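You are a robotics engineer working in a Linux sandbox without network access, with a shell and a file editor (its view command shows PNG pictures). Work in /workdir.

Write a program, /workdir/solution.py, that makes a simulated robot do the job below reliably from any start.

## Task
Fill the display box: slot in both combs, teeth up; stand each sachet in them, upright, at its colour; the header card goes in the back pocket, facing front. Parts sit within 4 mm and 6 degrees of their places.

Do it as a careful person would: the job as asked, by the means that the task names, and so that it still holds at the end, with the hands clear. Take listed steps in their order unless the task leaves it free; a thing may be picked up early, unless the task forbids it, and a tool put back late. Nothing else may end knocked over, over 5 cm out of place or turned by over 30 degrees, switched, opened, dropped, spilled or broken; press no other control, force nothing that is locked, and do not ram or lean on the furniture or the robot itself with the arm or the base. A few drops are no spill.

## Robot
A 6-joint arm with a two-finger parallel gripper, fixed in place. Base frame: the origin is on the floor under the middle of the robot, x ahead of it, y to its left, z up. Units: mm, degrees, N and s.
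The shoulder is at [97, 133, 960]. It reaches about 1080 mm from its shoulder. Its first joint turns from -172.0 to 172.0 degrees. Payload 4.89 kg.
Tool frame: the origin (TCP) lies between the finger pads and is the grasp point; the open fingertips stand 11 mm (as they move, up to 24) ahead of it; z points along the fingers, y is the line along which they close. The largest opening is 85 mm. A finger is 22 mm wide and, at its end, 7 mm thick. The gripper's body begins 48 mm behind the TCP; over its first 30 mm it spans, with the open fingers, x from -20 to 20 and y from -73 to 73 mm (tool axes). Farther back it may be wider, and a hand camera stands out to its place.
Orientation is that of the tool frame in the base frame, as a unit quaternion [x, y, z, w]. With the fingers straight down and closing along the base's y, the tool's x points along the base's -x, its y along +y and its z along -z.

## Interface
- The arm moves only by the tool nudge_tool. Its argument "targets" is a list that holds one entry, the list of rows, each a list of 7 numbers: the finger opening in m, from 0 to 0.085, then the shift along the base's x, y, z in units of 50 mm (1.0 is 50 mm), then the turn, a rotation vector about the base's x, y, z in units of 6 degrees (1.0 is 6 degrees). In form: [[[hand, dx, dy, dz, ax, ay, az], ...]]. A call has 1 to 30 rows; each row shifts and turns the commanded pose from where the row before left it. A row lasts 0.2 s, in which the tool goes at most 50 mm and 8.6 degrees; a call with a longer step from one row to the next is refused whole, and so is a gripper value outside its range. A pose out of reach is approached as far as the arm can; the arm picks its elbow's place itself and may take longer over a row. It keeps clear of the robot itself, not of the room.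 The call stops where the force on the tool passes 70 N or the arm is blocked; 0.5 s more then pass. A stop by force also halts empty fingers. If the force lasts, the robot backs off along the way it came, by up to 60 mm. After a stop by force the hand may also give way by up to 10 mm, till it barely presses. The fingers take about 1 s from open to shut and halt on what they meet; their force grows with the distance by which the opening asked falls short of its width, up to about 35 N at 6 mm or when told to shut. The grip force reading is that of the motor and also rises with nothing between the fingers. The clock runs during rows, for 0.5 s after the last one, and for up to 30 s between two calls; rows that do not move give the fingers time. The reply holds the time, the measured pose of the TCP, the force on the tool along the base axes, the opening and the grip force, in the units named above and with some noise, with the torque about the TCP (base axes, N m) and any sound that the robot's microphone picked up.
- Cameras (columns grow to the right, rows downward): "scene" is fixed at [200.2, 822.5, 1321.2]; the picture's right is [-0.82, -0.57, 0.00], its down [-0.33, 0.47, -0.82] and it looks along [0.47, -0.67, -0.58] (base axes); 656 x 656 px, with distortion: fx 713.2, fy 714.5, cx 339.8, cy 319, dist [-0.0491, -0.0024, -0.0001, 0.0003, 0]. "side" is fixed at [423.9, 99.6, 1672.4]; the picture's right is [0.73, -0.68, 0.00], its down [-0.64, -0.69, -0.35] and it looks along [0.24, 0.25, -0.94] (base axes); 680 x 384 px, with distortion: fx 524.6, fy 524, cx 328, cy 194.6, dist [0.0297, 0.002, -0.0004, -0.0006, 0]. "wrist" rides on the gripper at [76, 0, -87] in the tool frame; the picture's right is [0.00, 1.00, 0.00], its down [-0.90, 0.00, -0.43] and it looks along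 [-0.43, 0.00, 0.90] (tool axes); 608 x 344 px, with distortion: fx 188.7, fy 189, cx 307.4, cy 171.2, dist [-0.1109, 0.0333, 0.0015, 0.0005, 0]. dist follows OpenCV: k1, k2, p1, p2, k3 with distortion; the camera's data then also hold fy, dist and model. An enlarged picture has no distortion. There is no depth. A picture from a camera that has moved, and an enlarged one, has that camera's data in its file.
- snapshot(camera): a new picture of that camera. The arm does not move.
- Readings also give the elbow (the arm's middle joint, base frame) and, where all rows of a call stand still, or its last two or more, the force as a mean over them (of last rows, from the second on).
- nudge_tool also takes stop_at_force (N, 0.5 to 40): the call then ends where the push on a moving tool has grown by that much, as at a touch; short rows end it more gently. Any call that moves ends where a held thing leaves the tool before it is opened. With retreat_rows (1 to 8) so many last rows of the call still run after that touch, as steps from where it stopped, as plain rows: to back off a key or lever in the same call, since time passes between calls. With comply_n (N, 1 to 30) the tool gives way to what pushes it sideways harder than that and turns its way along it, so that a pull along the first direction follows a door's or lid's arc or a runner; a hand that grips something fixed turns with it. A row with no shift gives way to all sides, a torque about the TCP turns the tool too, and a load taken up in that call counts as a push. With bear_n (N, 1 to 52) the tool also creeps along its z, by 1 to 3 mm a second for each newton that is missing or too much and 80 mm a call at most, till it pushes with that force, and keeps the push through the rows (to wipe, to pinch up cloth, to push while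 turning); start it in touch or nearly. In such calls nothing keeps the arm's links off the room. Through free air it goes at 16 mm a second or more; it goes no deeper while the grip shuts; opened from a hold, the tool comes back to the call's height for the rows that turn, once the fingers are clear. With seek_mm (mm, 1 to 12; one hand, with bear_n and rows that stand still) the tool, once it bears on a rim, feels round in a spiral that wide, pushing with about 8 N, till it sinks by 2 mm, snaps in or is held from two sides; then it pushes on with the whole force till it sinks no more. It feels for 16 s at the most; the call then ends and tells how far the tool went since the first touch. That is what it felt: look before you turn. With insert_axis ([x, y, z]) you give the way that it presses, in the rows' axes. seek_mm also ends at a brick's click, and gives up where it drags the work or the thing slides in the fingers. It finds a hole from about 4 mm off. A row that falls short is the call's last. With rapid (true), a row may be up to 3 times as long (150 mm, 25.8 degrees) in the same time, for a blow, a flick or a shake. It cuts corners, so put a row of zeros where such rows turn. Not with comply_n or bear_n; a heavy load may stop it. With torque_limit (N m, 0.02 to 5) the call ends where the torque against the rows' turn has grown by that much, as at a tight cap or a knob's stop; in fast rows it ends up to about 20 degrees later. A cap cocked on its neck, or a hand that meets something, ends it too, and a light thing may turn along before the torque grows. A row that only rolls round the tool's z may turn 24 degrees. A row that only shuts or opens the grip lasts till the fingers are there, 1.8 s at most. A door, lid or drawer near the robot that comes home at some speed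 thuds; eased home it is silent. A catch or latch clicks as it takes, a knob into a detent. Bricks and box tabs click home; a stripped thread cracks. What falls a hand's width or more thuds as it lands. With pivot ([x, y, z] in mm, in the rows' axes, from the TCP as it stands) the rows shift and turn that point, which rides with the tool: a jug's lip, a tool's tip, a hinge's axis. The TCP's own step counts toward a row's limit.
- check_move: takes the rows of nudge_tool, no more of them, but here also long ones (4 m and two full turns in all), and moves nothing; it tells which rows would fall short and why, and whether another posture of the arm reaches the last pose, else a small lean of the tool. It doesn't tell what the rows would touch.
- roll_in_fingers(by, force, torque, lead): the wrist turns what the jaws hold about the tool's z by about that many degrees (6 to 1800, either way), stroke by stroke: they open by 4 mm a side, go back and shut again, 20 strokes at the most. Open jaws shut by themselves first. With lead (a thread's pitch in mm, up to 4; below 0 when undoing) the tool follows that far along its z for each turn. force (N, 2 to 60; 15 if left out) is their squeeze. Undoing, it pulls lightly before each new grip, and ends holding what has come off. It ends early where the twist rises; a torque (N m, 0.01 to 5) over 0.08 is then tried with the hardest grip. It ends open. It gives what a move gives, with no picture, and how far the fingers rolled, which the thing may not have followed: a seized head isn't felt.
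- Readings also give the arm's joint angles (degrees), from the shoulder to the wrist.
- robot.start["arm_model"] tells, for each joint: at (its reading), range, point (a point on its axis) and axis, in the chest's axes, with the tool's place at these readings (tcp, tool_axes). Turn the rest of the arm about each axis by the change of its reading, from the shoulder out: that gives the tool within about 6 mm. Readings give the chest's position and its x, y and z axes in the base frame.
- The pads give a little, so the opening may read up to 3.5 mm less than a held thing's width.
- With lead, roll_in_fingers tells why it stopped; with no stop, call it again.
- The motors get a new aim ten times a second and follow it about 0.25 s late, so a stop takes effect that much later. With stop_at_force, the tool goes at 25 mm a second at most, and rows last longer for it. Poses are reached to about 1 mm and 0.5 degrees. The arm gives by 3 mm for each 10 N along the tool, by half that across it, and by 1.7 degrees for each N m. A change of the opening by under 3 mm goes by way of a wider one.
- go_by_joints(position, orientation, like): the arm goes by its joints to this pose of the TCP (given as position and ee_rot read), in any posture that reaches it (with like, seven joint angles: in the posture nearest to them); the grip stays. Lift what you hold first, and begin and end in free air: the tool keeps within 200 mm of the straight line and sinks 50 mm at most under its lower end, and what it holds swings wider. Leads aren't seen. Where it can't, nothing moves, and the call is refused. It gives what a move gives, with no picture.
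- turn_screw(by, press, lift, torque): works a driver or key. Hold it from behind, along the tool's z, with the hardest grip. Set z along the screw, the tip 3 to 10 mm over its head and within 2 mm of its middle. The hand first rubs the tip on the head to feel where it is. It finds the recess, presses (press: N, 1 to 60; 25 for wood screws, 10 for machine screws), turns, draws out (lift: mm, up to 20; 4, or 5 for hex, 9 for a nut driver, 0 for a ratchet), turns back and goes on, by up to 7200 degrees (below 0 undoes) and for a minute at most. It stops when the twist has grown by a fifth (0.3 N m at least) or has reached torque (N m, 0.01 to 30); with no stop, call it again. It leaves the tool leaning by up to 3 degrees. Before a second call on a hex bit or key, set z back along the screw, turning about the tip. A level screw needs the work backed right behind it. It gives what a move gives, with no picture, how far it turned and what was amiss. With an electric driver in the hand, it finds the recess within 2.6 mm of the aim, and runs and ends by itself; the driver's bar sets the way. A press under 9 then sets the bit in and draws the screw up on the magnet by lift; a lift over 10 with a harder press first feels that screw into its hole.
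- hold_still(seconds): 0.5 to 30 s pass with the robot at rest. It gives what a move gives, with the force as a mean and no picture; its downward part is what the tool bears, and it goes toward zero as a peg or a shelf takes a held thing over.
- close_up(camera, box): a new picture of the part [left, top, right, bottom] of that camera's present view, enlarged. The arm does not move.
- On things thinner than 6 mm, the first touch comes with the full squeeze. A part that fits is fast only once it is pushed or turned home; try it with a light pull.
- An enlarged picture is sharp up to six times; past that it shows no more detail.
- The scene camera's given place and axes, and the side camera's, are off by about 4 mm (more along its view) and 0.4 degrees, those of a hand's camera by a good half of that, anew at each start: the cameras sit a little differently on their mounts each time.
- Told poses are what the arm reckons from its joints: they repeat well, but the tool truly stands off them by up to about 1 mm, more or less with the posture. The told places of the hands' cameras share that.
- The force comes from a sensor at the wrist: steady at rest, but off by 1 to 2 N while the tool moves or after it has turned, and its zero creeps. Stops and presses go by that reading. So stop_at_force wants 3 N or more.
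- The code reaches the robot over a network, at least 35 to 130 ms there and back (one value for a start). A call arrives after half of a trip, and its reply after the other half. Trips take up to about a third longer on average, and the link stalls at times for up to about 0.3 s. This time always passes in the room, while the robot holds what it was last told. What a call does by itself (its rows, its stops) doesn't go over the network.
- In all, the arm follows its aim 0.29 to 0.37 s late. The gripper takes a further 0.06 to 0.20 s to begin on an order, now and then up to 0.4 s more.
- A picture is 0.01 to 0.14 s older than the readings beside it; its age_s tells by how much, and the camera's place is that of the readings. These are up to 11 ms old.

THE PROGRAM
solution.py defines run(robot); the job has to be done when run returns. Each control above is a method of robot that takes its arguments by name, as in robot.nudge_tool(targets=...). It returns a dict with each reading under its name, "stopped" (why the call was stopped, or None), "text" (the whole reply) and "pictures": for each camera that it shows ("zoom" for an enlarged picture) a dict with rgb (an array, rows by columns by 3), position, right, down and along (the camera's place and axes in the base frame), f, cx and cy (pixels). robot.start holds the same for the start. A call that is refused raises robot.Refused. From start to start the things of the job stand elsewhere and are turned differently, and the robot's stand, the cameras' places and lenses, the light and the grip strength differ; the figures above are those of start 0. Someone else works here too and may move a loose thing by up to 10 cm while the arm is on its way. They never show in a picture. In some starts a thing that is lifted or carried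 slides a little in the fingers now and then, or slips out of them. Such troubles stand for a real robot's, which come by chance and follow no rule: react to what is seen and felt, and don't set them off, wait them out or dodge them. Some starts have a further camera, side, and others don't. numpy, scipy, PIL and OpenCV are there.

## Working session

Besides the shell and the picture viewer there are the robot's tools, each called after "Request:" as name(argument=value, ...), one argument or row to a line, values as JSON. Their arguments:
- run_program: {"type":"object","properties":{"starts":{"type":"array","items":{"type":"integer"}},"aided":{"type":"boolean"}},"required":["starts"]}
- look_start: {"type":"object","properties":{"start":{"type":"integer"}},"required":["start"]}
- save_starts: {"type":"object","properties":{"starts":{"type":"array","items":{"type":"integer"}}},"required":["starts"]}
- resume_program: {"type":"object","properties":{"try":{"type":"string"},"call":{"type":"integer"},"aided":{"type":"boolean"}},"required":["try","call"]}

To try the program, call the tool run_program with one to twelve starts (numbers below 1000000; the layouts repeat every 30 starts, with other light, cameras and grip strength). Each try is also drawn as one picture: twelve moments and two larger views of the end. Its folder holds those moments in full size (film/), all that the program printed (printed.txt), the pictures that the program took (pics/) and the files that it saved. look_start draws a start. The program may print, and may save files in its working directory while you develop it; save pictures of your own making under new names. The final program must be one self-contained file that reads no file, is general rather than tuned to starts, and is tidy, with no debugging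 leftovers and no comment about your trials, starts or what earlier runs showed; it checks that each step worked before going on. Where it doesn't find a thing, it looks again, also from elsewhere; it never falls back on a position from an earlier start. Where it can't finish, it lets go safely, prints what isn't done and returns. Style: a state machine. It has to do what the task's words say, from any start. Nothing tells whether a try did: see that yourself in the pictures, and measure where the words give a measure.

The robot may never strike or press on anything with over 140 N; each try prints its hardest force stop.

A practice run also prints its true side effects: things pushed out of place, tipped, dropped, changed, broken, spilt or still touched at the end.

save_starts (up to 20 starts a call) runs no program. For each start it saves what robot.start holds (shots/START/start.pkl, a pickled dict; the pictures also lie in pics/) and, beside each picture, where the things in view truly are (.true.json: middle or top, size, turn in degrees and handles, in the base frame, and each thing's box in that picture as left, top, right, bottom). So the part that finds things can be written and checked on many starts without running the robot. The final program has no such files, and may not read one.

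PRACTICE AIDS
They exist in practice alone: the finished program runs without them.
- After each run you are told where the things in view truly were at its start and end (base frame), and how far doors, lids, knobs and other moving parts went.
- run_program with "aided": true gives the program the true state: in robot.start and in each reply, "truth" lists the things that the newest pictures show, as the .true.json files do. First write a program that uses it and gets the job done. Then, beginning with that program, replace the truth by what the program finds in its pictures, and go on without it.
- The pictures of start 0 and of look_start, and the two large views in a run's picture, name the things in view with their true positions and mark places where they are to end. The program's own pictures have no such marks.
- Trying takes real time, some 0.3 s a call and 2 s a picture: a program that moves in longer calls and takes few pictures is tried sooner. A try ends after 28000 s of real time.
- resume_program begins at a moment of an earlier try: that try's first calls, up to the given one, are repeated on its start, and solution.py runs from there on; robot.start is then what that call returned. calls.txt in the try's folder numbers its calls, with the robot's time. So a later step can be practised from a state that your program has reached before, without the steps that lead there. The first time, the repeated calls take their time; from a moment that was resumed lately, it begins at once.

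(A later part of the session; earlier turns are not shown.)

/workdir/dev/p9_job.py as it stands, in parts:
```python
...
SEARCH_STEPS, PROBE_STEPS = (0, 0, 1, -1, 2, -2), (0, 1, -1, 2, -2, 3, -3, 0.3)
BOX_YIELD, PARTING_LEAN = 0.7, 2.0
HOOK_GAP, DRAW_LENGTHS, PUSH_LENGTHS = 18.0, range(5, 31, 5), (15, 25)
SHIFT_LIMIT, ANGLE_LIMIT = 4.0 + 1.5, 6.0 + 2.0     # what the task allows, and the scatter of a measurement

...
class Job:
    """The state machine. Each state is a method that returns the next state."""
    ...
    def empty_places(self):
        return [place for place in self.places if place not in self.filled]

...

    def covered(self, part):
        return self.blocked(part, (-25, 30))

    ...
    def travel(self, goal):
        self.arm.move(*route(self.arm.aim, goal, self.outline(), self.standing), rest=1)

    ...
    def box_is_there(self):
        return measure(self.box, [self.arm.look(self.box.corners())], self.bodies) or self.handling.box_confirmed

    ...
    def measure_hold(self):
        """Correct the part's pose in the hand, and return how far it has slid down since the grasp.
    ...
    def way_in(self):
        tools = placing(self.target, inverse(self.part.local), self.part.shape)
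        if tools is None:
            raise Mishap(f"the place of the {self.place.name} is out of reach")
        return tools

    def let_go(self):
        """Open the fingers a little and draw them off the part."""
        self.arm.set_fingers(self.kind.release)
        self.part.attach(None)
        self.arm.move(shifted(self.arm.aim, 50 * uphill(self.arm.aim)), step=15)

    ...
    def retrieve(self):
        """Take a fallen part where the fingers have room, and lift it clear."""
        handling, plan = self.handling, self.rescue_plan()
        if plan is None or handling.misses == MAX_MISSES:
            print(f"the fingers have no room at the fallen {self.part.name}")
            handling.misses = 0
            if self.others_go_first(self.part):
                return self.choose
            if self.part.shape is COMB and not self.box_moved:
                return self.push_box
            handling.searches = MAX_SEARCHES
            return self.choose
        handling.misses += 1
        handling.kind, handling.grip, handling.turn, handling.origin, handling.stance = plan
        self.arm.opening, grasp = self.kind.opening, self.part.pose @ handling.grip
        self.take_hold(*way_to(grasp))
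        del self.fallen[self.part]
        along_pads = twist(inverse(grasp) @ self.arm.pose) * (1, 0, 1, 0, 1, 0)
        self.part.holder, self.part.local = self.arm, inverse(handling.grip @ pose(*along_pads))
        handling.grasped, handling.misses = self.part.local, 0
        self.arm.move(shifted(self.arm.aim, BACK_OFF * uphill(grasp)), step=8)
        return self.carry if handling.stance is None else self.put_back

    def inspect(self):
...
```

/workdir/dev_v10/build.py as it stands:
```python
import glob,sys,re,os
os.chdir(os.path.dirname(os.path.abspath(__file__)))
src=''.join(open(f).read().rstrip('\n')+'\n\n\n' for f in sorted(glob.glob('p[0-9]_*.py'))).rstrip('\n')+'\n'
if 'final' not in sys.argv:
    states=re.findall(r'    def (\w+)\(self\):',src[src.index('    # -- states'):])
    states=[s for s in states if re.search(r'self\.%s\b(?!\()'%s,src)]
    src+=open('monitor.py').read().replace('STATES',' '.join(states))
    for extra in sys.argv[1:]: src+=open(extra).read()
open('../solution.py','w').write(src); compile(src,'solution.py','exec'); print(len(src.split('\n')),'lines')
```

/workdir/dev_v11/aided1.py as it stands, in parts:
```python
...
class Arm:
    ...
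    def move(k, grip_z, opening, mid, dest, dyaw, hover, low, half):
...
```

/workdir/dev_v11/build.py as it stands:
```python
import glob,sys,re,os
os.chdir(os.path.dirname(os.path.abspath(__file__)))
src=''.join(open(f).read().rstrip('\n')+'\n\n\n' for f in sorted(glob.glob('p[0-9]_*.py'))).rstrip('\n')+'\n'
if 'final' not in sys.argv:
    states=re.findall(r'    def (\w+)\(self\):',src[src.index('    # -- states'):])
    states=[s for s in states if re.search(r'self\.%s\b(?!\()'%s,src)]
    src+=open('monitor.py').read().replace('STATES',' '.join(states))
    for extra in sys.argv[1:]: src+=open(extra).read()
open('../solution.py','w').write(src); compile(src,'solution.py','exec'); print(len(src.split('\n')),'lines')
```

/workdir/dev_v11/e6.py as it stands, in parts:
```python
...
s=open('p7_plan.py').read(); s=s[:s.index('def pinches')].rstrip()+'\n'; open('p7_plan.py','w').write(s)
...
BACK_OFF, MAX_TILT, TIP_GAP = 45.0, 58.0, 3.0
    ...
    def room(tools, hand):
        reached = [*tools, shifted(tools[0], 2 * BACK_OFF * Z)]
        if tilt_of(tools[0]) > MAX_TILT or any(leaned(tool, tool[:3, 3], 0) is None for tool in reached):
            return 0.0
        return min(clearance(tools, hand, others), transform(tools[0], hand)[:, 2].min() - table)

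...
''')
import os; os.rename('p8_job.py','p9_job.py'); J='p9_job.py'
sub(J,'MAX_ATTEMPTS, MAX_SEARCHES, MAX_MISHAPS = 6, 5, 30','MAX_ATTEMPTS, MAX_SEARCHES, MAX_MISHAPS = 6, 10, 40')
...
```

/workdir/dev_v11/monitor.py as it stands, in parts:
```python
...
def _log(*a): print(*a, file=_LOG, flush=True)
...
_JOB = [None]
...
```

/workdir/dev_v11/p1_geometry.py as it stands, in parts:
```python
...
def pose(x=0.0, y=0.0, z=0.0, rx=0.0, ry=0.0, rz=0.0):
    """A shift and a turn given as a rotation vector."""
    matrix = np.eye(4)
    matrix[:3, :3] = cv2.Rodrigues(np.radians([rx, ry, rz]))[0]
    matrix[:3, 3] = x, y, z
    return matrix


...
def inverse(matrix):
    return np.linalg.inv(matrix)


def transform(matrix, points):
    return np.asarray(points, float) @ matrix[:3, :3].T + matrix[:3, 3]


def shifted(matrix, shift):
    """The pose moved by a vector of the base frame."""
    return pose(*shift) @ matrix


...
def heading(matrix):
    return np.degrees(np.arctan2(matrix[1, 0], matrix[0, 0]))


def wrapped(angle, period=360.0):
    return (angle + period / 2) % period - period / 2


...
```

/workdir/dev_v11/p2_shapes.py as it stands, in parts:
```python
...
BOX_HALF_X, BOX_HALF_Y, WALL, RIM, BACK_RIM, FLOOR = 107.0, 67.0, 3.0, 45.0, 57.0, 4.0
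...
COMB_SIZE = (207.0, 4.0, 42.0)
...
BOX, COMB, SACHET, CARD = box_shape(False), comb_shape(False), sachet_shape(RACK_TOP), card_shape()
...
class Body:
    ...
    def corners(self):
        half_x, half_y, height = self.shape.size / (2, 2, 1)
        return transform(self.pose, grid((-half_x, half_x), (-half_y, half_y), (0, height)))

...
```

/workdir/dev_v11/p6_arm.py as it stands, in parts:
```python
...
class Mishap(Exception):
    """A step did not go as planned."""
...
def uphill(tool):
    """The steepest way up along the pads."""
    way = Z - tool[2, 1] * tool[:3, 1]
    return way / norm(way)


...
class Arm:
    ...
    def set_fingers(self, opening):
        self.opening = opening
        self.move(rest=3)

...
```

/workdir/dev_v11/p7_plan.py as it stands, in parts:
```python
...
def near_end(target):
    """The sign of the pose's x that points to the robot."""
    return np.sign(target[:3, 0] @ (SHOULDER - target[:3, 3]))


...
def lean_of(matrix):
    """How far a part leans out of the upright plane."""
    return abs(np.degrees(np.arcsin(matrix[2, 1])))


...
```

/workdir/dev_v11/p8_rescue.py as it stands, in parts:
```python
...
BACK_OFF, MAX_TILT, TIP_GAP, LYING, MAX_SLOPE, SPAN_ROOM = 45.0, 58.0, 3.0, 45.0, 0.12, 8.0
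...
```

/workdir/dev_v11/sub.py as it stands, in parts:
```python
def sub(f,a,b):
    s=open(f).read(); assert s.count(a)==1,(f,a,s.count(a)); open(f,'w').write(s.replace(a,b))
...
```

```bash
cd /workdir/dev; cat p1_geometry.py; sed -n 135,216p p2_shapes.py
```

```text
"""Fill the display box with its two combs, the sachets and the header card.

Things are found by colour, then measured by fitting their known shapes to the edges in the
hand camera's pictures. Lengths are in mm and angles in degrees; poses are 4 x 4 matrices.
"""
import itertools
from collections import Counter
from dataclasses import dataclass, replace
from functools import cache, cached_property

import cv2
import numpy as np
from scipy.ndimage import gaussian_filter, gaussian_filter1d, map_coordinates, maximum_filter1d
from scipy.optimize import least_squares
from scipy.spatial.transform import Rotation

# ---------------------------------------------------------------- poses

X, Y, Z = np.eye(3)


def pose(x=0.0, y=0.0, z=0.0, rx=0.0, ry=0.0, rz=0.0):
    """A shift and a turn given as a rotation vector."""
    matrix = np.eye(4)
    matrix[:3, :3] = cv2.Rodrigues(np.radians([rx, ry, rz]))[0]
    matrix[:3, 3] = x, y, z
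    return matrix


def twist(matrix):
    """The six numbers from which pose() makes this matrix."""
    return np.r_[matrix[:3, 3], Rotation.from_matrix(matrix[:3, :3]).as_rotvec(degrees=True)]


def inverse(matrix):
    return np.linalg.inv(matrix)


def transform(matrix, points):
    return np.asarray(points, float) @ matrix[:3, :3].T + matrix[:3, 3]


def shifted(matrix, shift):
    """The pose moved by a vector of the base frame."""
    return pose(*shift) @ matrix


def turned(matrix, pivot, turn):
    """The pose turned about a point by a rotation vector, both of the base frame."""
    return pose(*pivot, *turn) @ pose(*-pivot) @ matrix


def heading(matrix):
    return np.degrees(np.arctan2(matrix[1, 0], matrix[0, 0]))


def wrapped(angle, period=360.0):
    return (angle + period / 2) % period - period / 2


def norm(vector):
    return float(np.linalg.norm(vector))


def grid(xs, ys, zs):
    return np.stack(np.meshgrid(xs, ys, zs, indexing="ij"), axis=-1).reshape(-1, 3).astype(float)


        for x in (-half_x, half_x):
            shape.add_edge((x, y, RACK_TOP), (x, y, top), spacing=4.0)
    return shape


def rack_shape(size):
    """A part's share of its rack, from the floor of its slot up."""
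    shape = Shape(size)
    shape.blocks = shape.hull
    return shape


def fingertip(opening):
    """How far the fingers reach ahead of the tool's origin."""
    return FINGERTIP - 13.0 * (opening / 85.0) ** 2.5


def hand_shape(opening):
    """The gripper in the tool frame: its body, then each finger from the tip back."""
    shape = Shape((40, 146, 100))
    half, rise = opening / 2, FINGERTIP - fingertip(opening)
    shape.add_block((-20, 20), (-73, 73), (-100, -48))
    for side in (-1, 1):
        shape.add_block((-11, 11), (side * half, side * (half + 7.5)), (-14 - rise, 24 - rise))
        shape.add_block((-11, 11), (side * half, side * (half + 14)), (-14 - rise, 18 - rise))
        shape.add_block((-18, 18), (side * 0.8 * half, side * (half + 30)), (-35 - rise, -13 - rise))
        shape.add_block((-20, 20), (side * 0.4 * half, side * (0.6 * half + 46)), (-55 - rise, -30 - rise))
    return shape


def wrist_shape():
    """What stands behind the fingers: knuckles, body, camera and the arm's last link."""
    shape = Shape((150, 146, 290))
    shape.add_block((-14, 14), (-33, 33), (-24, -17))
    shape.add_block((-14, 14), (-52, 52), (-40, -26))
    shape.add_block((-20, 20), (-73, 73), (-78, -42))
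    shape.add_block((-45, 45), (-45, 45), (-290, -78))
    shape.add_block((-57, 100), (-20, 20), (-115, -75))
    return shape


BOX, COMB, SACHET, CARD = box_shape(False), comb_shape(False), sachet_shape(RACK_TOP), card_shape()
HOLLOW_BOX = box_shape(True)
LOOSE = {COMB: comb_shape(True), SACHET: sachet_shape(0.0)}


class Body:
    """A thing and where it is believed to be. It rides along with its holder, if it has one."""

    def __init__(self, name, shape, local, colour=None, holder=None):
        self.name, self.shape, self.colour = name, shape, colour
        self.holder, self.local = holder, local

    @property
    def pose(self):
        return self.local if self.holder is None else self.holder.pose @ self.local

    @pose.setter
    def pose(self, matrix):
        self.local = matrix if self.holder is None else inverse(self.holder.pose) @ matrix

    def attach(self, holder):
        matrix, self.holder = self.pose, holder
        self.pose = matrix

    def corners(self):
        half_x, half_y, height = self.shape.size / (2, 2, 1)
        return transform(self.pose, grid((-half_x, half_x), (-half_y, half_y), (0, height)))

    def distances(self, points):
        """From each of the points to the thing's hull."""
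        local = transform(inverse(self.pose), points)
        return np.min([np.linalg.norm(local - np.clip(local, low, high), axis=1) for low, high in self.shape.hull], axis=0)

    def distance(self, points):
        return self.distances(points).min()


def misplacement(part, target):
    """The distance of the part's middle from where the target pose has it, and the angle between them."""
    error = twist(inverse(target @ part.shape.middle) @ part.pose @ part.shape.middle)
    return norm(error[:3]), norm(error[3:])
```

```bash
cd /workdir; cp -r dev dev_v12 2>/dev/null; cd dev; cat sub.py; sed -n 1,213p p3_fit.py | sed -n '120,213p'; sed -n 1,110p p4_find.py
```

```text
def sub(f,a,b):
    s=open(f).read(); assert s.count(a)==1,(f,a,s.count(a)); open(f,'w').write(s.replace(a,b))
def between(f,a,b,new):
    s=open(f).read(); assert s.count(a)==1,(f,a,s.count(a)); i=s.index(a); j=s.index(b,i); open(f,'w').write(s[:i]+new+s[j:])
    return [trace for trace in traces if len(trace.points) >= 4]


def search_edges(body, views, others, spans, frame):
    """Try the motions of the frame within spans on a grid; move the body by the best one."""
    traces = traces_of(body, views, others)
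    if not traces:
        return
    spans = np.array(spans, float)
    gains = np.concatenate([trace.sensitivity(frame) for trace in traces])
    sweep = spans * np.sqrt(np.mean(gains ** 2, axis=0))
    step = 0.6
    while np.prod(2 * np.ceil(sweep / step) + 1) * len(gains) > 1.5e7:
        step *= 1.15
    axes = [np.linspace(-span, span, 2 * int(np.ceil(pixels / step)) + 1) for span, pixels in zip(spans, sweep)]
    motions = np.stack(np.meshgrid(*axes, indexing="ij"), axis=-1).reshape(-1, 6).astype(np.float32)
    for trace in traces:
        trace.scan(min(150.0, (np.abs(gains) @ spans).max()) + 2)
    ridges = np.concatenate([trace.peaks * trace.strength for trace in traces])
    ridges = maximum_filter1d(ridges, 1 + 2 * int(step / Trace.STEP), axis=1)
    ridges = gaussian_filter1d(ridges, max(0.6, 0.5 * step) / Trace.STEP, axis=1).astype(np.float32)
    half = traces[0].half
    score = np.zeros(len(motions), np.float32)
    for ridge, gain in zip(ridges, (gains / Trace.STEP).astype(np.float32)):
        score += ridge.take((motions @ gain + (half + 0.5)).astype(np.int32), mode="clip")
    score *= 1 - 0.02 * np.sum((motions / np.maximum(spans, 1e-6)) ** 2, axis=1)
    body.pose = frame @ pose(*motions[score.argmax()]) @ inverse(frame) @ body.pose


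def fit_edges(body, views, others, searches, spread):
    """Move the body onto its edges; return the share of them that agree, along the axis where it is least.

    searches lists the spans of coarse searches, and spread how far each of the six motions
    is expected to go. Both are in the body's axes, about the middle of its top.
    """
    offset = pose(z=body.shape.size[2])
    start = body.pose @ offset
    for spans in searches:
        search_edges(body, views, others, spans, body.pose @ offset)
    stiffness = 1 / np.maximum(spread, 1e-3) ** 2
    for reach in (2.5, 2.0, 1.5, 1.5):
        traces = traces_of(body, views, others)
        if not traces:
            return 0.0
        frame = body.pose @ offset
        gains = np.concatenate([trace.sensitivity(frame) for trace in traces])
        offsets, strengths = np.concatenate([trace.nearest_edges(reach) for trace in traces], axis=1)
        gone, motion = twist(inverse(start) @ frame), np.zeros(6)
        for _ in range(5):
            weights = strengths / (1 + ((offsets - gains @ motion) / (0.35 * reach)) ** 2)
            weighted = gains.T * weights
            motion = np.linalg.solve(weighted @ gains + np.diag(stiffness), weighted @ offsets - stiffness * gone)
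        body.pose = frame @ pose(*motion) @ inverse(offset)
    agree = (np.abs(offsets - gains @ motion) < 1.0) & (strengths > 0.35)
    votes = gains[:, :3] ** 2 / np.sum(gains[:, :3] ** 2, axis=1, keepdims=True)
    return float(np.min((agree @ votes + 4 * agree.mean()) / (votes.sum(axis=0) + 4)))


def calibrate(box, views, least):
    """Find the hand camera's offset, and the box's pose, from views of the box, at least so many of which must fit."""
    mount = views[0].mount
    matches = []
    for view in views:
        seen = Body(box.name, BOX, box.pose, box.colour)
        if fit_edges(seen, [view], [], [(16, 16, 0, 0, 0, 2.5), (2, 2, 7, 0, 0, 0)], (9, 9, 5, 0.6, 0.6, 3)) < 0.6:
            continue
        trace = Trace(view, seen, [])
        offsets, strengths = trace.nearest_edges(1.5)
        matches.append((view, transform(inverse(seen.pose), trace.points), trace.across,
                        trace.pixels + offsets[:, None] * trace.across, np.sqrt(strengths)))
    if len(matches) < least:
        return False
    start = box.pose
    spread = np.r_[2.5, 2.5, 2.5, 0.25, 0.25, 0.25, 20, 20, 10, 5, np.tile([0.3, 0.3, 0.3, 0.05, 0.05, 0.05], len(matches))]

    def box_pose(values):
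        return start @ pose(*values[6:9], 0, 0, values[9])

    def misfits(values):
        parts = [values / spread]
        for (view, points, across, pixels, weights), play in zip(matches, values[10:].reshape(-1, 6)):
            camera = view.told @ pose(*values[:6]) @ pose(*play)
            off = np.sum((view.project(transform(box_pose(values), points), camera) - pixels) * across, axis=1)
            parts.append(weights * np.sign(off) * np.sqrt(2 * np.hypot(1, off / 0.5) - 2) * 0.5)
        return np.concatenate(parts)

    values = least_squares(misfits, np.zeros(len(spread)), x_scale=spread, diff_step=1e-4).x
    if np.abs(values / spread).max() > 5:
        return False
    mount[:] = values[:6]
    box.pose = box_pose(values)
    return True


# ---------------------------------------------------------------- finding by colour
# A pattern lists (colour, weight, points): where a thing shows that colour, and, with a
# weight below zero, where round it the colour has to end.

FAIR_FIT, SURE_FIT = 0.6, 0.8


def ramp(values, zero, one):
    return np.clip((values - zero) / (one - zero), 0, 1)


def colour_maps(rgb):
    """How well each pixel fits each of the colours that the things have."""
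    hue, saturation, value = cv2.split(cv2.cvtColor(cv2.GaussianBlur(rgb, (0, 0), 0.8) / 255, cv2.COLOR_RGB2HSV))
    hue = wrapped(hue - 60) + 60
    maps = {
        "green": ramp(hue, 59, 80) * ramp(hue, 190, 170) * ramp(saturation, 0.12, 0.25),
        "yellow": ramp(hue, 22, 30) * ramp(hue, 76, 64) * ramp(saturation + hue / 70, 1.22, 1.36),
        "red": ramp(hue, -30, -15) * ramp(hue, 21, 11) * ramp(saturation, 0.42, 0.58),
        "white": ramp(saturation, 0.28, 0.15) * ramp(value, 0.4, 0.7),
    }
    maps["print"] = np.maximum.reduce([maps[colour] for colour in COLOURS])
    return maps


def box_pattern(stripes):
    ys = MIDDLE_Y + np.linspace(-1, 1, 5) * (STRIPE_HALF_Y - 7)
    xs = np.linspace(-1, 1, 3) * (STRIPE / 2 - 6)
    pattern = [(colour, 1 / 3, grid(k * STRIPE + xs, ys, FLOOR)) for k, colour in enumerate(stripes, -1)]
    ring = np.r_[grid(np.array([-1, 1]) * (1.5 * STRIPE + 7), ys, FLOOR),
                 grid(np.linspace(-80, 80, 6), MIDDLE_Y + np.array([-1, 1]) * (STRIPE_HALF_Y + 8), FLOOR)]
    return pattern + [("print", -0.7, ring)]


def comb_pattern():
    teeth, top = (np.arange(SLOTS + 1) - SLOTS / 2) * PITCH, COMB_SIZE[2]
    beyond = grid(np.array([-1, 1]) * (teeth[-1] + PITCH), 0, top)
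    return [("white", 1.0, grid(teeth, 0, top)), ("white", -0.8, grid(teeth, (-11, 11), top)),
            ("white", -0.2, grid(teeth[1:] - PITCH / 2, 0, top)), ("white", -0.2, beyond)]


def sheet_pattern(colour, half_length, top, depths):
    """An upright sheet whose colour reaches its upper edge, and is bare of print at two depths under it."""
    xs = np.linspace(-1, 1, 7) * (half_length - depths[0])
    upper, lower = top - np.array(depths)
    beyond = grid(np.array([-1, 1]) * (half_length + 6), 0, (upper, lower))
    return [(colour, 0.65, grid(xs, 0, upper)), (colour, 0.35, grid(xs, 0, lower)),
            (colour, -0.6, grid(xs, 0, top + 9)), (colour, -0.4, beyond)]


def pattern_of(body):
    if body.shape is BOX:
        return box_pattern(body.colour)
    if body.shape is COMB:
        return comb_pattern()
    if body.shape is CARD:
        return sheet_pattern("green", CARD_SIZE[0] / 2, CARD_SIZE[2], (12, 48))
    return sheet_pattern(body.colour, LABEL_HALF, SACHET_SIZE[2], (6, 36))


def colour_at(views, colour, points):
    """The mean over the views of a colour at an array of points; zero where no view shows one."""
    total, count = np.zeros((2, *points.shape[:-1]), np.float32)
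    for view in views:
        pixels = view.project(points)
        valid = view.sample(view.uncovered, pixels)
        total += valid * view.sample(view.colours[colour], pixels)
        count += valid
    return total / np.maximum(count, 1.0)


def candidates(pattern, views, centre, radius, yaws, cell=2.0, count=1):
    """The best (score, pose) of a pattern that stands level with the centre, within radius of it."""
    half = int(radius / cell)
    margin = int(max(np.linalg.norm(points[:, :2], axis=1).max() for _, _, points in pattern) / cell) + 2
    steps = np.arange(-half - margin, half + margin + 1) * cell
    plane = (grid(steps, steps, 0) + centre).reshape(len(steps), len(steps), 3)
    layers = {(colour, z): None for colour, _, points in pattern for z in points[:, 2]}
    layers = {(colour, z): colour_at(views, colour, plane + z * Z) for colour, z in layers}
    size = 2 * half + 1
    best, best_yaw = np.full((2, size, size), -1.0, np.float32)
    for yaw in yaws:
        score = np.zeros((size, size), np.float32)
        for colour, weight, points in pattern:
            cells = np.round(transform(pose(rz=yaw), points)[:, :2] / cell).astype(int) + margin
            score += weight / len(points) * sum(layers[colour, z][i:i + size, j:j + size]
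                                                for (i, j), z in zip(cells, points[:, 2]))
        best_yaw[score > best] = yaw
        best = np.maximum(best, score)
    peaks = np.argwhere((best == cv2.dilate(best, np.ones((9, 9)))) & (best > 0.1))
    peaks = sorted(peaks, key=lambda peak: -best[tuple(peak)])[:count]
    return [(float(best[i, j]), pose(*plane[i + margin, j + margin], 0, 0, best_yaw[i, j])) for i, j in peaks]


def colour_match(body, views, others):
    """The share of the body's visible coloured points that show their colour."""
    matches = []
    for view, (colour, weight, points) in itertools.product(views, pattern_of(body)):
        points = transform(body.pose, points)
        points = points[view.shows(points, [other for other in others if other is not body])]
        if weight > 0 and len(points):
            matches.extend(view.sample(view.colours[colour], view.project(points)[None])[0])
    return float(np.mean(matches)) if matches else 0.0


def measure(body, views, others, slack=4.0):
    """Refit a body that stands within slack of where it is believed; return how well it fits, zero if it is not there."""
    believed = body.pose
    turn = np.degrees(slack / (body.shape.size[0] / 2))
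    search = (slack, slack, 0, 0, 0, turn)
```

```bash
cd /workdir/dev; cat > e26.py <<'E'
from sub import *
f='p9_job.py'
sub(f,'BOX_YIELD, PARTING_LEAN = 0.7, 2.0\n','BOX_YIELD, PARTING_LEAN = 0.7, 2.0\nPRESS_FORCE, PRESS_DEPTH, GUIDE_ROOM = 10.0, 2.0, 8.0\n')
sub(f,'''    def covered(self, part):''','''    def stands_in_box(self):
        """Whether the part at hand is a comb that stands or leans with both its ends between the walls."""
        feet = transform(inverse(self.box.pose), self.part.corners()[::2])
        inside = np.all(np.abs(feet) < (BOX_HALF_X + 3, BOX_HALF_Y, RIM - 2))
        return self.part.shape is COMB and inside and lean_of(self.part.pose) < LYING

    def covered(self, part):''')
sub(f,'''        """Take a fallen part where the fingers have room, and lift it clear."""''','''        """Take hold of a fallen part where the fingers have room."""''')
sub(f,'''        self.arm.move(shifted(self.arm.aim, BACK_OFF * uphill(grasp)), step=8)
        return self.carry if handling.stance is None else self.put_back
''','''        return self.press_down if self.stands_in_box() else self.take_up

    def press_down(self):
        """Press the comb level onto the floor, for askew it is wedged between the walls. Between two guides it stays."""
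        askew = self.part.pose
        level = askew @ pose(ry=np.degrees(np.arctan2(askew[2, 0], askew[2, 2])))
        drop = (level[2, 3] - self.box.pose[2, 3] - FLOOR) / level[2, 2] + PRESS_DEPTH
        self.arm.move(level @ pose(z=-drop) @ inverse(self.part.local), step=1.5, touch=PRESS_FORCE)
        ys = transform(inverse(self.box.pose), self.part.corners())[:, 1]
        for place in self.empty_places():
            if place.shape is COMB and np.abs(ys - place.local[1, 3]).max() < GUIDE_ROOM:
                self.place, self.handling.delivered = place, True
                self.let_go()
                return self.seek
        return self.take_up

    def take_up(self):
        self.arm.move(shifted(self.arm.aim, BACK_OFF * uphill(self.arm.aim)), step=8)
        return self.carry if self.handling.stance is None else self.put_back
''')
E
python3 e26.py
cat > x_wedge.py <<'E'

# ---- experiment (inject): leave a comb askew in the box, and stop once the combs are dealt with
_done, _surveys = set(), [0]
SALT = 0
_carry0 = Job.carry
def _carry(self):
    if self.part.shape is COMB and self.place not in _done:
        _done.add(self.place)
        rng = np.random.default_rng(int(abs(self.robot.start["pictures"]["scene"]["position"][0]) * 100) + SALT + len(_done))
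        self.travel(self.way_in()[0]); self.handling.delivered = True; self.measure_hold(); self.box_is_there()
        end = near_end(self.target); tilt = rng.uniform(3, 8); corner = end * COMB_SIZE[0] / 2
        mode = rng.choice(["guide", "beside", "fall"], p=[.4, .35, .25])
        y = {"guide": 0, "beside": rng.choice([-1, 1]) * rng.uniform(13, 17), "fall": rng.uniform(-3, 3)}[mode]
        def at(x, z, t): return self.target @ pose(x, y, z - FLOOR) @ pose(corner, ry=end * t) @ pose(-corner) @ inverse(self.part.local)
        _log("PRINT wedge", mode, "tilt %.1f y %.1f" % (tilt, y))
        self.arm.move(at(-end * 3, 58, tilt), step=10, touch=4)
        if mode != "fall":
            self.arm.move(at(-end * 3, 36, tilt), step=2, touch=4)
            self.arm.move(at(end * 2.5, 36, tilt), step=2, touch=8)
            low = max(FLOOR, 36 - 207 * np.sin(np.radians(tilt)) - rng.uniform(0, 12))
            self.arm.move(at(end * 2.5, low, tilt), step=2, touch=4)
        self.arm.set_fingers(10.0); self.arm.move(shifted(self.arm.aim, 40 * uphill(self.arm.aim)), step=15); self.arm.set_fingers(0.0)
        _tell(self.robot)
        raise Mishap("dropped")
    return _carry0(self)
_carry.__name__ = "carry"; Job.carry = _carry
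def _tell(s, tag="FALLEN"):
    seen = {}
    for cam in ("side", "wrist") if "side" in s.start["pictures"] and 0 else ("scene",):
        for t in s.r.snapshot(camera=cam)["truth"]:
            if t["name"] in ("card comb", "display box"): seen[t["name"], tuple(t["centre"])] = t
    b = [t for t in seen.values() if t["name"] == "display box"]
    B = pose(*b[0]["centre"][:2], 720, rz=b[0].get("yaw", 0)) if b else _JOB[0].box.pose
    _log(tag, "box", b and (b[0]["centre"], b[0].get("yaw"), b[0]["tilt"]), "| combs", *["%s yaw %.0f tilt %s;" % (transform(inverse(B), t["centre"]), wrapped(t.get("yaw", 0) - heading(B), 180), t["tilt"]) for t in seen.values() if t["name"] == "card comb"])
def _after(name):
    f = getattr(Job, name)
    def g(self):
        r = f(self); _tell(self.robot, "AFTER " + name); return r
    g.__name__ = name; setattr(Job, name, g)
_after("press_down"); _after("take_up")
_choose0, _survey0 = Job.choose, Job.survey
def _choose1(self):
    r = _choose0(self)
    if _done and (r == self.inspect or self.part.shape is not COMB): _tell(self.robot, "END"); _log("PRINT combs", [p.name for p in self.filled]); return None
    return r
def _survey1(self):
    _surveys[0] += len(_done) > 0
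    if _surveys[0] > 3: _tell(self.robot, "END"); _log("PRINT gave up", [p.name for p in self.filled]); return None
    return _survey0(self)
_choose1.__name__ = "choose"; _survey1.__name__ = "survey"; Job.choose = _choose1; Job.survey = _survey1
def _judge(job): pass
E
python3 build.py x_wedge.py
```

```text
2069 lines
```

Request:
run_program(
  starts=[243,3,5,20,11,26],
  aided=true,
)

```text
start 243: the program ran to its end; ended at 193 s after 105 calls; force stops 0; side effects: none; picture: runs/051_start243/film.png
truly, at the start (base frame, mm): display box middle [682.0, 446.0, 748.0], turned -39.0 degrees; card comb middle [633.0, 287.0, 745.0], turned -44.0 degrees; card comb middle [659.0, 313.0, 745.0], turned -44.0 degrees; mint sachet middle [769.0, 332.0, 764.0], turned 46.0 degrees; mint sachet middle [454.0, 586.0, 764.0], turned 39.0 degrees; mint sachet middle [835.0, 267.0, 764.0], turned 46.0 degrees; chamomile sachet middle [493.0, 537.0, 764.0], turned 39.0 degrees; chamomile sachet middle [813.0, 288.0, 764.0], turned 46.0 degrees; chamomile sachet middle [435.0, 610.0, 764.0], turned 39.0 degrees; hibiscus sachet middle [791.0, 310.0, 764.0], turned 46.0 degrees; hibiscus sachet middle [474.0, 561.0, 764.0], turned 39.0 degrees; hibiscus sachet middle [513.0, 513.0, 764.0], turned 39.0 degrees; header card middle [565.0, 655.0, 791.0], turned -43.0 degrees; sachet rack middle [474.0, 561.0, 734.0], turned -51.0 degrees; card rack middle [564.0, 654.0, 733.0], turned 47.0 degrees
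truly, at the end (base frame, mm): display box middle [679.0, 451.0, 748.0], turned -40.0 degrees; card comb middle [657.0, 425.0, 745.0], turned -40.0 degrees; card comb middle [696.0, 471.0, 745.0], turned -40.0 degrees; mint sachet middle [769.0, 332.0, 764.0], turned 46.0 degrees; mint sachet middle [454.0, 586.0, 764.0], turned 39.0 degrees; mint sachet middle [835.0, 267.0, 764.0], turned 46.0 degrees; chamomile sachet middle [493.0, 537.0, 764.0], turned 39.0 degrees; chamomile sachet middle [813.0, 288.0, 764.0], turned 46.0 degrees; chamomile sachet middle [435.0, 610.0, 764.0], turned 39.0 degrees; hibiscus sachet middle [791.0, 310.0, 764.0], turned 46.0 degrees; hibiscus sachet middle [474.0, 561.0, 764.0], turned 39.0 degrees; hibiscus sachet middle [513.0, 513.0, 764.0], turned 39.0 degrees; header card middle [565.0, 655.0, 791.0], turned -43.0 degrees; sachet rack middle [802.0, 299.0, 734.0], turned -44.0 degrees; comb rack middle [647.0, 302.0, 728.0], turned 45.0 degrees; crimping iron plug middle [993.0, 421.0, 764.0], turned -135.0 degrees

start 3: the program ran to its end; ended at 286 s after 144 calls; force stops 0; side effects: none; picture: runs/051_start3/film.png
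truly, at the start (base frame, mm): display box middle [682.0, 446.0, 748.0], turned -39.0 degrees; card comb middle [633.0, 287.0, 745.0], turned -44.0 degrees; card comb middle [659.0, 313.0, 745.0], turned -44.0 degrees; mint sachet middle [769.0, 332.0, 764.0], turned 46.0 degrees; mint sachet middle [454.0, 586.0, 764.0], turned 39.0 degrees; mint sachet middle [835.0, 267.0, 764.0], turned 46.0 degrees; chamomile sachet middle [493.0, 537.0, 764.0], turned 39.0 degrees; chamomile sachet middle [813.0, 288.0, 764.0], turned 46.0 degrees; chamomile sachet middle [435.0, 610.0, 764.0], turned 39.0 degrees; hibiscus sachet middle [791.0, 310.0, 764.0], turned 46.0 degrees; hibiscus sachet middle [474.0, 561.0, 764.0], turned 39.0 degrees; hibiscus sachet middle [513.0, 513.0, 764.0], turned 39.0 degrees; header card middle [565.0, 655.0, 791.0], turned -43.0 degrees; comb rack middle [646.0, 300.0, 728.0], turned 46.0 degrees
truly, at the end (base frame, mm): display box middle [678.0, 449.0, 748.0], turned -40.0 degrees; card comb middle [695.0, 469.0, 745.0], turned 141.0 degrees; card comb middle [657.0, 422.0, 745.0], turned 141.0 degrees; mint sachet middle [769.0, 332.0, 764.0], turned 46.0 degrees; mint sachet middle [454.0, 586.0, 764.0], turned 39.0 degrees; mint sachet middle [835.0, 267.0, 764.0], turned 46.0 degrees; chamomile sachet middle [493.0, 537.0, 764.0], turned 39.0 degrees; chamomile sachet middle [813.0, 288.0, 764.0], turned 46.0 degrees; chamomile sachet middle [435.0, 610.0, 764.0], turned 39.0 degrees; hibiscus sachet middle [791.0, 310.0, 764.0], turned 46.0 degrees; hibiscus sachet middle [474.0, 561.0, 764.0], turned 39.0 degrees; hibiscus sachet middle [513.0, 513.0, 764.0], turned 39.0 degrees; header card middle [565.0, 655.0, 791.0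], turned -43.0 degrees; comb rack middle [646.0, 300.0, 728.0], turned 46.0 degrees; sachet rack middle [802.0, 299.0, 734.0], turned -44.0 degrees; sachet rack middle [474.0, 561.0, 734.0], turned -51.0 degrees

start 5: the program ran to its end; ended at 206 s after 110 calls; force stops 0; side effects: none; picture: runs/051_start5/film.png
truly, at the start (base frame, mm): display box middle [870.0, 417.0, 748.0], turned -45.0 degrees; card comb middle [749.0, 333.0, 745.0], turned -40.0 degrees; card comb middle [772.0, 361.0, 745.0], turned -40.0 degrees; mint sachet middle [910.0, 238.0, 764.0], turned 33.0 degrees; mint sachet middle [612.0, 539.0, 764.0], turned 20.0 degrees; mint sachet middle [960.0, 159.0, 764.0], turned 33.0 degrees; chamomile sachet middle [634.0, 481.0, 764.0], turned 20.0 degrees; chamomile sachet middle [944.0, 185.0, 764.0], turned 33.0 degrees; chamomile sachet middle [601.0, 568.0, 764.0], turned 20.0 degrees; hibiscus sachet middle [927.0, 212.0, 764.0], turned 33.0 degrees; hibiscus sachet middle [623.0, 510.0, 764.0], turned 20.0 degrees; hibiscus sachet middle [645.0, 452.0, 764.0], turned 20.0 degrees; header card middle [712.0, 595.0, 791.0], turned -34.0 degrees
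truly, at the end (base frame, mm): display box middle [866.0, 418.0, 748.0], turned -45.0 degrees; card comb middle [884.0, 436.0, 745.0], turned -45.0 degrees; card comb middle [841.0, 394.0, 745.0], turned 135.0 degrees; mint sachet middle [910.0, 238.0, 764.0], turned 33.0 degrees; mint sachet middle [612.0, 539.0, 764.0], turned 20.0 degrees; mint sachet middle [960.0, 159.0, 764.0], turned 33.0 degrees; chamomile sachet middle [634.0, 481.0, 764.0], turned 20.0 degrees; chamomile sachet middle [944.0, 185.0, 764.0], turned 33.0 degrees; chamomile sachet middle [601.0, 568.0, 764.0], turned 20.0 degrees; hibiscus sachet middle [927.0, 212.0, 764.0], turned 33.0 degrees; hibiscus sachet middle [623.0, 510.0, 764.0], turned 20.0 degrees; hibiscus sachet middle [645.0, 452.0, 764.0], turned 20.0 degrees; header card middle [712.0, 595.0, 791.0], turned -34.0 degrees; comb rack middle [760.0, 347.0, 728.0], turned 50.0 degrees; sachet rack middle [935.0, 198.0, 734.0], turned -57.0 degrees; card rack middle [711.0, 594.0, 733.0], turned 56.0 degrees

start 20: the program ran to its end; ended at 260 s after 133 calls; force stops 0; side effects: none; picture: runs/051_start20/film.png
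truly, at the start (base frame, mm): display box middle [862.0, 338.0, 748.0], turned -46.0 degrees; card comb middle [758.0, 236.0, 745.0], turned -40.0 degrees; card comb middle [781.0, 263.0, 745.0], turned -40.0 degrees; mint sachet middle [883.0, 154.0, 764.0], turned 54.0 degrees; mint sachet middle [612.0, 433.0, 764.0], turned 61.0 degrees; mint sachet middle [958.0, 100.0, 764.0], turned 54.0 degrees; chamomile sachet middle [666.0, 403.0, 764.0], turned 61.0 degrees; chamomile sachet middle [933.0, 118.0, 764.0], turned 54.0 degrees; chamomile sachet middle [585.0, 448.0, 764.0], turned 61.0 degrees; hibiscus sachet middle [908.0, 136.0, 764.0], turned 54.0 degrees; hibiscus sachet middle [639.0, 418.0, 764.0], turned 61.0 degrees; hibiscus sachet middle [693.0, 388.0, 764.0], turned 61.0 degrees; header card middle [691.0, 552.0, 791.0], turned -36.0 degrees
truly, at the end (base frame, mm): display box middle [859.0, 342.0, 748.0], turned -47.0 degrees; card comb middle [877.0, 359.0, 745.0], turned -47.0 degrees; card comb middle [834.0, 318.0, 745.0], turned -47.0 degrees; mint sachet middle [883.0, 154.0, 764.0], turned 54.0 degrees; mint sachet middle [612.0, 433.0, 764.0], turned 61.0 degrees; mint sachet middle [958.0, 100.0, 764.0], turned 54.0 degrees; chamomile sachet middle [666.0, 403.0, 764.0], turned 61.0 degrees; chamomile sachet middle [933.0, 118.0, 764.0], turned 54.0 degrees; chamomile sachet middle [585.0, 448.0, 764.0], turned 61.0 degrees; hibiscus sachet middle [908.0, 136.0, 764.0], turned 54.0 degrees; hibiscus sachet middle [639.0, 418.0, 764.0], turned 61.0 degrees; hibiscus sachet middle [693.0, 388.0, 764.0], turned 61.0 degrees; header card middle [691.0, 552.0, 791.0], turned -36.0 degrees; comb rack middle [769.0, 250.0, 728.0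], turned 50.0 degrees; sachet rack middle [920.0, 127.0, 734.0], turned -36.0 degrees; crimping iron plug middle [1170.0, 315.0, 764.0], turned -135.0 degrees

start 11: the program ran to its end; ended at 287 s after 144 calls; force stops 0; side effects: none; picture: runs/051_start11/film.png
truly, at the start (base frame, mm): display box middle [789.0, 505.0, 748.0], turned -43.0 degrees; card comb middle [684.0, 357.0, 745.0], turned -39.0 degrees; card comb middle [707.0, 386.0, 745.0], turned -39.0 degrees; mint sachet middle [820.0, 284.0, 764.0], turned 35.0 degrees; mint sachet middle [540.0, 610.0, 764.0], turned 42.0 degrees; mint sachet middle [874.0, 208.0, 764.0], turned 35.0 degrees; chamomile sachet middle [582.0, 564.0, 764.0], turned 42.0 degrees; chamomile sachet middle [856.0, 234.0, 764.0], turned 35.0 degrees; chamomile sachet middle [519.0, 633.0, 764.0], turned 42.0 degrees; hibiscus sachet middle [838.0, 259.0, 764.0], turned 35.0 degrees; hibiscus sachet middle [561.0, 587.0, 764.0], turned 42.0 degrees; hibiscus sachet middle [602.0, 541.0, 764.0], turned 42.0 degrees; header card middle [649.0, 693.0, 791.0], turned -39.0 degrees; comb rack middle [696.0, 372.0, 728.0], turned 51.0 degrees; sachet rack middle [847.0, 246.0, 734.0], turned -55.0 degrees
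truly, at the end (base frame, mm): display box middle [783.0, 508.0, 748.0], turned -44.0 degrees; card comb middle [801.0, 526.0, 745.0], turned 136.0 degrees; card comb middle [759.0, 483.0, 745.0], turned 136.0 degrees; mint sachet middle [820.0, 284.0, 764.0], turned 35.0 degrees; mint sachet middle [540.0, 610.0, 764.0], turned 42.0 degrees; mint sachet middle [874.0, 208.0, 764.0], turned 35.0 degrees; chamomile sachet middle [582.0, 564.0, 764.0], turned 42.0 degrees; chamomile sachet middle [856.0, 234.0, 764.0], turned 35.0 degrees; chamomile sachet middle [519.0, 633.0, 764.0], turned 42.0 degrees; hibiscus sachet middle [838.0, 259.0, 764.0], turned 35.0 degrees; hibiscus sachet middle [561.0, 587.0, 764.0], turned 42.0 degrees; hibiscus sachet middle [602.0, 541.0, 764.0], turned 42.0 degrees; header card middle [649.0, 693.0, 791.0], turned -39.0 degrees; comb rack middle [696.0, 372.0, 728.0], turned 51.0 degrees; sachet rack middle [561.0, 587.0, 734.0], turned -48.0 degrees; card rack middle [648.0, 691.0, 733.0], turned 51.0 degrees

start 26: the program ran to its end; ended at 285 s after 143 calls; force stops 0; side effects: none; picture: runs/051_start26/film.png
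truly, at the start (base frame, mm): display box middle [756.0, 370.0, 748.0], turned -37.0 degrees; card comb middle [704.0, 211.0, 745.0], turned -42.0 degrees; card comb middle [729.0, 237.0, 745.0], turned -42.0 degrees; mint sachet middle [865.0, 256.0, 764.0], turned 30.0 degrees; mint sachet middle [530.0, 515.0, 764.0], turned 32.0 degrees; mint sachet middle [911.0, 176.0, 764.0], turned 30.0 degrees; chamomile sachet middle [563.0, 462.0, 764.0], turned 32.0 degrees; chamomile sachet middle [896.0, 203.0, 764.0], turned 30.0 degrees; chamomile sachet middle [514.0, 541.0, 764.0], turned 32.0 degrees; hibiscus sachet middle [880.0, 229.0, 764.0], turned 30.0 degrees; hibiscus sachet middle [546.0, 489.0, 764.0], turned 32.0 degrees; hibiscus sachet middle [579.0, 436.0, 764.0], turned 32.0 degrees; header card middle [644.0, 564.0, 791.0], turned -59.0 degrees; comb rack middle [716.0, 224.0, 728.0], turned 48.0 degrees; sachet rack middle [546.0, 489.0, 734.0], turned -58.0 degrees
truly, at the end (base frame, mm): display box middle [745.0, 376.0, 748.0], turned -38.0 degrees; card comb middle [761.0, 397.0, 745.0], turned 142.0 degrees; card comb middle [724.0, 349.0, 745.0], turned 142.0 degrees; mint sachet middle [865.0, 256.0, 764.0], turned 30.0 degrees; mint sachet middle [530.0, 515.0, 764.0], turned 32.0 degrees; mint sachet middle [911.0, 176.0, 764.0], turned 30.0 degrees; chamomile sachet middle [563.0, 462.0, 764.0], turned 32.0 degrees; chamomile sachet middle [896.0, 203.0, 764.0], turned 30.0 degrees; chamomile sachet middle [514.0, 541.0, 764.0], turned 32.0 degrees; hibiscus sachet middle [880.0, 229.0, 764.0], turned 30.0 degrees; hibiscus sachet middle [546.0, 489.0, 764.0], turned 32.0 degrees; hibiscus sachet middle [579.0, 436.0, 764.0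], turned 32.0 degrees; header card middle [644.0, 564.0, 791.0], turned -59.0 degrees; sachet rack middle [546.0, 489.0, 734.0], turned -58.0 degrees; comb rack middle [716.0, 224.0, 728.0], turned 47.0 degrees; card rack middle [643.0, 563.0, 733.0], turned 31.0 degrees
```

```bash
cd /workdir; for r in runs/051_start*; do echo "== $r"; grep -E "^(PRINT|FALLEN|AFTER|END|Trace)" $r/log.txt | cut -c1-210; done
```

```text
== runs/051_start11
PRINT wedge fall tilt 6.6 y 0.3
FALLEN box ([789.0, 505.0, 748.0], -43.0, 0) | combs [ 0.9 25.4 45. ] yaw 0 tilt 12; [  21.2 -143.    25. ] yaw 4 tilt 0;
PRINT carry: dropped
PRINT found 0.91 [ 0.4 26.9 44.9] yaw 137 tilt 11 lean 1 z [724. 806.] err [ 1.  -1.5  0.1] yaw 0.1 tilt 12/0.7 cpu 10
PRINT rescue open 15 at [ 0.  0. 40.] tilt 11 direct cpu 5
AFTER take_up box ([789.0, 505.0, 748.0], -43.0, 0) | combs [ 0.9 26.9 90. ] yaw 0 tilt 12; [  21.2 -143.    25. ] yaw 4 tilt 0;
PRINT wedge beside tilt 6.2 y 16.3
FALLEN box ([784.0, 507.0, 748.0], -44.0, 0) | combs [-0.3 26.2 25. ] yaw 0 tilt 0; [ -0.1 -48.8  49. ] yaw 1 tilt 6;
PRINT carry: dropped
PRINT found 0.89 [ -0.8 -48.9  49.5] yaw 137 tilt 6 lean 0 z [738. 801.] err [ 1.4 -0.7  0.9] yaw 0.0 tilt 6/0.4 cpu 6
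PRINT rescue open 22 at [-61.   0.  40.] tilt 6 direct cpu 8
AFTER press_down box ([783.0, 506.0, 748.0], -44.0, 0) | combs [-0.3 26.2 25. ] yaw 0 tilt 0; [ -0.1 -48.8  25. ] yaw 1 tilt 0;
AFTER take_up box ([783.0, 506.0, 748.0], -44.0, 0) | combs [-0.3 26.2 25. ] yaw 0 tilt 0; [  0.6 -48.1  68. ] yaw 1 tilt 0;
END box ([783.0, 508.0, 748.0], -44.0, 0) | combs [ 0.4 25.5 25. ] yaw 0 tilt 0; [  0.1 -34.7  25. ] yaw 0 tilt 0;
PRINT combs ['back comb', 'front comb']
== runs/051_start20
PRINT wedge guide tilt 6.5 y 0.0
FALLEN box ([859.0, 342.0, 748.0], -46.0, 0) | combs [-0.4 25.5 50. ] yaw 0 tilt 6; [   2.6 -111.    25. ] yaw 6 tilt 0;
PRINT carry: dropped
PRINT found 0.97 [-0.4 26.  50.3] yaw 134 tilt 6 lean 0 z [739. 803.] err [-0.2 -0.1  0.8] yaw -0.1 tilt 6/0.1 cpu 10
PRINT rescue open 22 at [ 0.  0. 40.] tilt 6 direct cpu 5
AFTER press_down box ([861.0, 340.0, 748.0], -46.0, 0) | combs [-0.4 25.5 25. ] yaw 0 tilt 0; [  -0.2 -111.    25. ] yaw 6 tilt 0;
PRINT wedge guide tilt 5.0 y 0.0
FALLEN box ([858.0, 343.0, 748.0], -47.0, 0) | combs [ 0.5 25.5 25. ] yaw 0 tilt 0; [ -0.2 -34.   47. ] yaw 1 tilt 5;
PRINT carry: dropped
PRINT found 0.88 [ -0.8 -33.6  47.7] yaw 134 tilt 5 lean 0 z [738. 798.] err [0.2 0.1 0.9] yaw -0.5 tilt 5/0.0 cpu 5
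PRINT rescue open 22 at [ 0.  0. 40.] tilt 5 direct cpu 7
AFTER press_down box ([859.0, 342.0, 748.0], -47.0, 0) | combs [-0.2 24.8 25. ] yaw 0 tilt 0; [  0.5 -34.7  25. ] yaw 0 tilt 0;
END box ([859.0, 342.0, 748.0], -47.0, 0) | combs [-0.2 24.8 25. ] yaw 0 tilt 0; [  0.5 -34.7  25. ] yaw 0 tilt 0;
PRINT combs ['back comb', 'front comb']
== runs/051_start243
PRINT wedge guide tilt 4.6 y 0.0
FALLEN box ([680.0, 448.0, 748.0], -39.0, 0) | combs [  65.1 -151.9   25. ] yaw -6 tilt 0; [-0.8 26.4 45. ] yaw 0 tilt 5;
PRINT carry: dropped
PRINT found 0.87 [-0.4 26.7 44.9] yaw 141 tilt 5 lean 0 z [737. 795.] err [-0.  -1.   0.8] yaw -0.4 tilt 5/0.0 cpu 5
PRINT rescue open 15 at [ 0.  0. 40.] tilt 5 direct cpu 9
AFTER press_down box ([682.0, 449.0, 748.0], -40.0, 0) | combs [  66.8 -152.8   25. ] yaw -5 tilt 0; [ 0.8 25.5 25. ] yaw 1 tilt 0;
PRINT wedge guide tilt 4.0 y 0.0
FALLEN box ([679.0, 451.0, 748.0], -40.0, 0) | combs [ -0.1 -34.1  25. ] yaw 0 tilt 0; [ 0.2 26.2 25. ] yaw 0 tilt 0;
PRINT carry: dropped
END box ([679.0, 451.0, 748.0], -40.0, 0) | combs [ -0.1 -34.1  25. ] yaw 0 tilt 0; [ 0.2 26.2 25. ] yaw 0 tilt 0;
PRINT combs ['back comb', 'front comb']
== runs/051_start26
PRINT wedge guide tilt 8.0 y 0.0
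FALLEN box ([752.0, 374.0, 748.0], -37.0, 0) | combs [-0.7 25.8 50. ] yaw 0 tilt 8; [  64.1 -123.3   25. ] yaw -5 tilt 0;
PRINT carry: dropped
PRINT found 0.89 [-0.1 25.4 49.7] yaw 143 tilt 8 lean 1 z [735. 805.] err [ 0.1  0.7 -0.5] yaw -0.2 tilt 8/0.5 cpu 7
PRINT rescue open 22 at [ 0.  0. 40.] tilt 8 direct cpu 8
AFTER take_up box ([752.0, 374.0, 748.0], -37.0, 0) | combs [-1.5 25.2 95. ] yaw 0 tilt 8; [  64.1 -123.3   25. ] yaw -5 tilt 0;
PRINT wedge beside tilt 6.6 y 16.1
FALLEN box ([746.0, 376.0, 748.0], -38.0, 0) | combs [-0.3 26.4 25. ] yaw 0 tilt 0; [ -0.2 -48.4  51. ] yaw 1 tilt 7;
PRINT carry: dropped
PRINT found 0.89 [ -0.8 -48.6  50.9] yaw 143 tilt 7 lean 1 z [737. 805.] err [ 0.4  0.6 -0. ] yaw 0.1 tilt 7/0.8 cpu 8
PRINT rescue open 22 at [-61.   0.  40.] tilt 7 direct cpu 8
AFTER take_up box ([746.0, 376.0, 748.0], -38.0, 0) | combs [-0.3 26.4 25. ] yaw 0 tilt 0; [ -0.4 -49.8  96. ] yaw 1 tilt 7;
END box ([745.0, 376.0, 748.0], -38.0, 0) | combs [-0.3 26.4 25. ] yaw 0 tilt 0; [  0.1 -34.2  25. ] yaw 0 tilt 0;
PRINT combs ['back comb', 'front comb']
== runs/051_start3
PRINT wedge fall tilt 5.2 y -1.8
FALLEN box ([682.0, 446.0, 748.0], -39.0, 0) | combs [ 0.5 24.8 45. ] yaw -1 tilt 12; [  65.8 -117.8   25. ] yaw -5 tilt 0;
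PRINT carry: dropped
PRINT found 0.86 [ 0.6 24.6 45.3] yaw 140 tilt 12 lean 1 z [725. 807.] err [-1.   0.1  0.8] yaw 0.2 tilt 12/0.7 cpu 10
PRINT rescue open 22 at [ 0.5 -0.  40.1] tilt 4 direct cpu 9
AFTER take_up box ([683.0, 446.0, 748.0], -39.0, 0) | combs [ 0.5 24.8 90. ] yaw -1 tilt 12; [  65.  -118.5   25. ] yaw -5 tilt 0;
PRINT wedge beside tilt 3.6 y -13.4
FALLEN box ([680.0, 449.0, 748.0], -40.0, 0) | combs [-0.6 25.6 25. ] yaw 1 tilt 0; [ -0.3 -19.8  43. ] yaw 1 tilt 4;
PRINT carry: dropped
PRINT found 0.86 [ -0.3 -19.4  43.5] yaw 141 tilt 4 lean 1 z [736. 792.] err [-0.5  0.1  0.8] yaw -0.3 tilt 4/1.4 cpu 8
PRINT rescue open 22 at [ 0.  0. 40.] tilt 4 direct cpu 9
AFTER press_down box ([680.0, 448.0, 748.0], -39.0, 0) | combs [ 0.6 26.2 25. ] yaw 0 tilt 0; [  0.1 -19.2  25. ] yaw 0 tilt 1;
AFTER take_up box ([680.0, 448.0, 748.0], -39.0, 0) | combs [ 0.6 26.2 25. ] yaw 0 tilt 0; [  0.1 -19.2  68. ] yaw 0 tilt 1;
END box ([678.0, 449.0, 748.0], -40.0, 0) | combs [ 0.2 26.2 25. ] yaw 1 tilt 0; [  1.3 -34.2  25. ] yaw 1 tilt 0;
PRINT combs ['back comb', 'front comb']
== runs/051_start5
PRINT wedge fall tilt 3.8 y 2.2
FALLEN box ([870.0, 417.0, 748.0], -45.0, 0) | combs [-0.  25.5 25. ] yaw 0 tilt 0; [ -29.7 -108.9   25. ] yaw 5 tilt 0;
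PRINT carry: dropped
PRINT wedge beside tilt 6.6 y -14.6
FALLEN box ([866.0, 420.0, 748.0], -45.0, 0) | combs [ 1.4 25.5 25. ] yaw 0 tilt 0; [ -0.7 -19.1  50. ] yaw 0 tilt 6;
PRINT carry: dropped
PRINT found 0.93 [ -0.9 -18.3  50.8] yaw 135 tilt 6 lean 0 z [739. 803.] err [-0.   0.2  0.7] yaw 0.1 tilt 6/0.1 cpu 8
PRINT rescue open 22 at [ 0.  0. 40.] tilt 6 direct cpu 5
AFTER press_down box ([867.0, 418.0, 748.0], -45.0, 0) | combs [ 0.7 24.7 25. ] yaw 0 tilt 0; [  0.7 -19.1  25. ] yaw 0 tilt 0;
AFTER take_up box ([867.0, 418.0, 748.0], -45.0, 0) | combs [ 0.7 24.7 25. ] yaw 0 tilt 0; [  0.7 -19.1  67. ] yaw 0 tilt 0;
END box ([866.0, 418.0, 748.0], -45.0, 0) | combs [-0.  25.5 25. ] yaw 0 tilt 0; [ -0.7 -34.6  25. ] yaw 0 tilt 0;
PRINT combs ['back comb', 'front comb']
```

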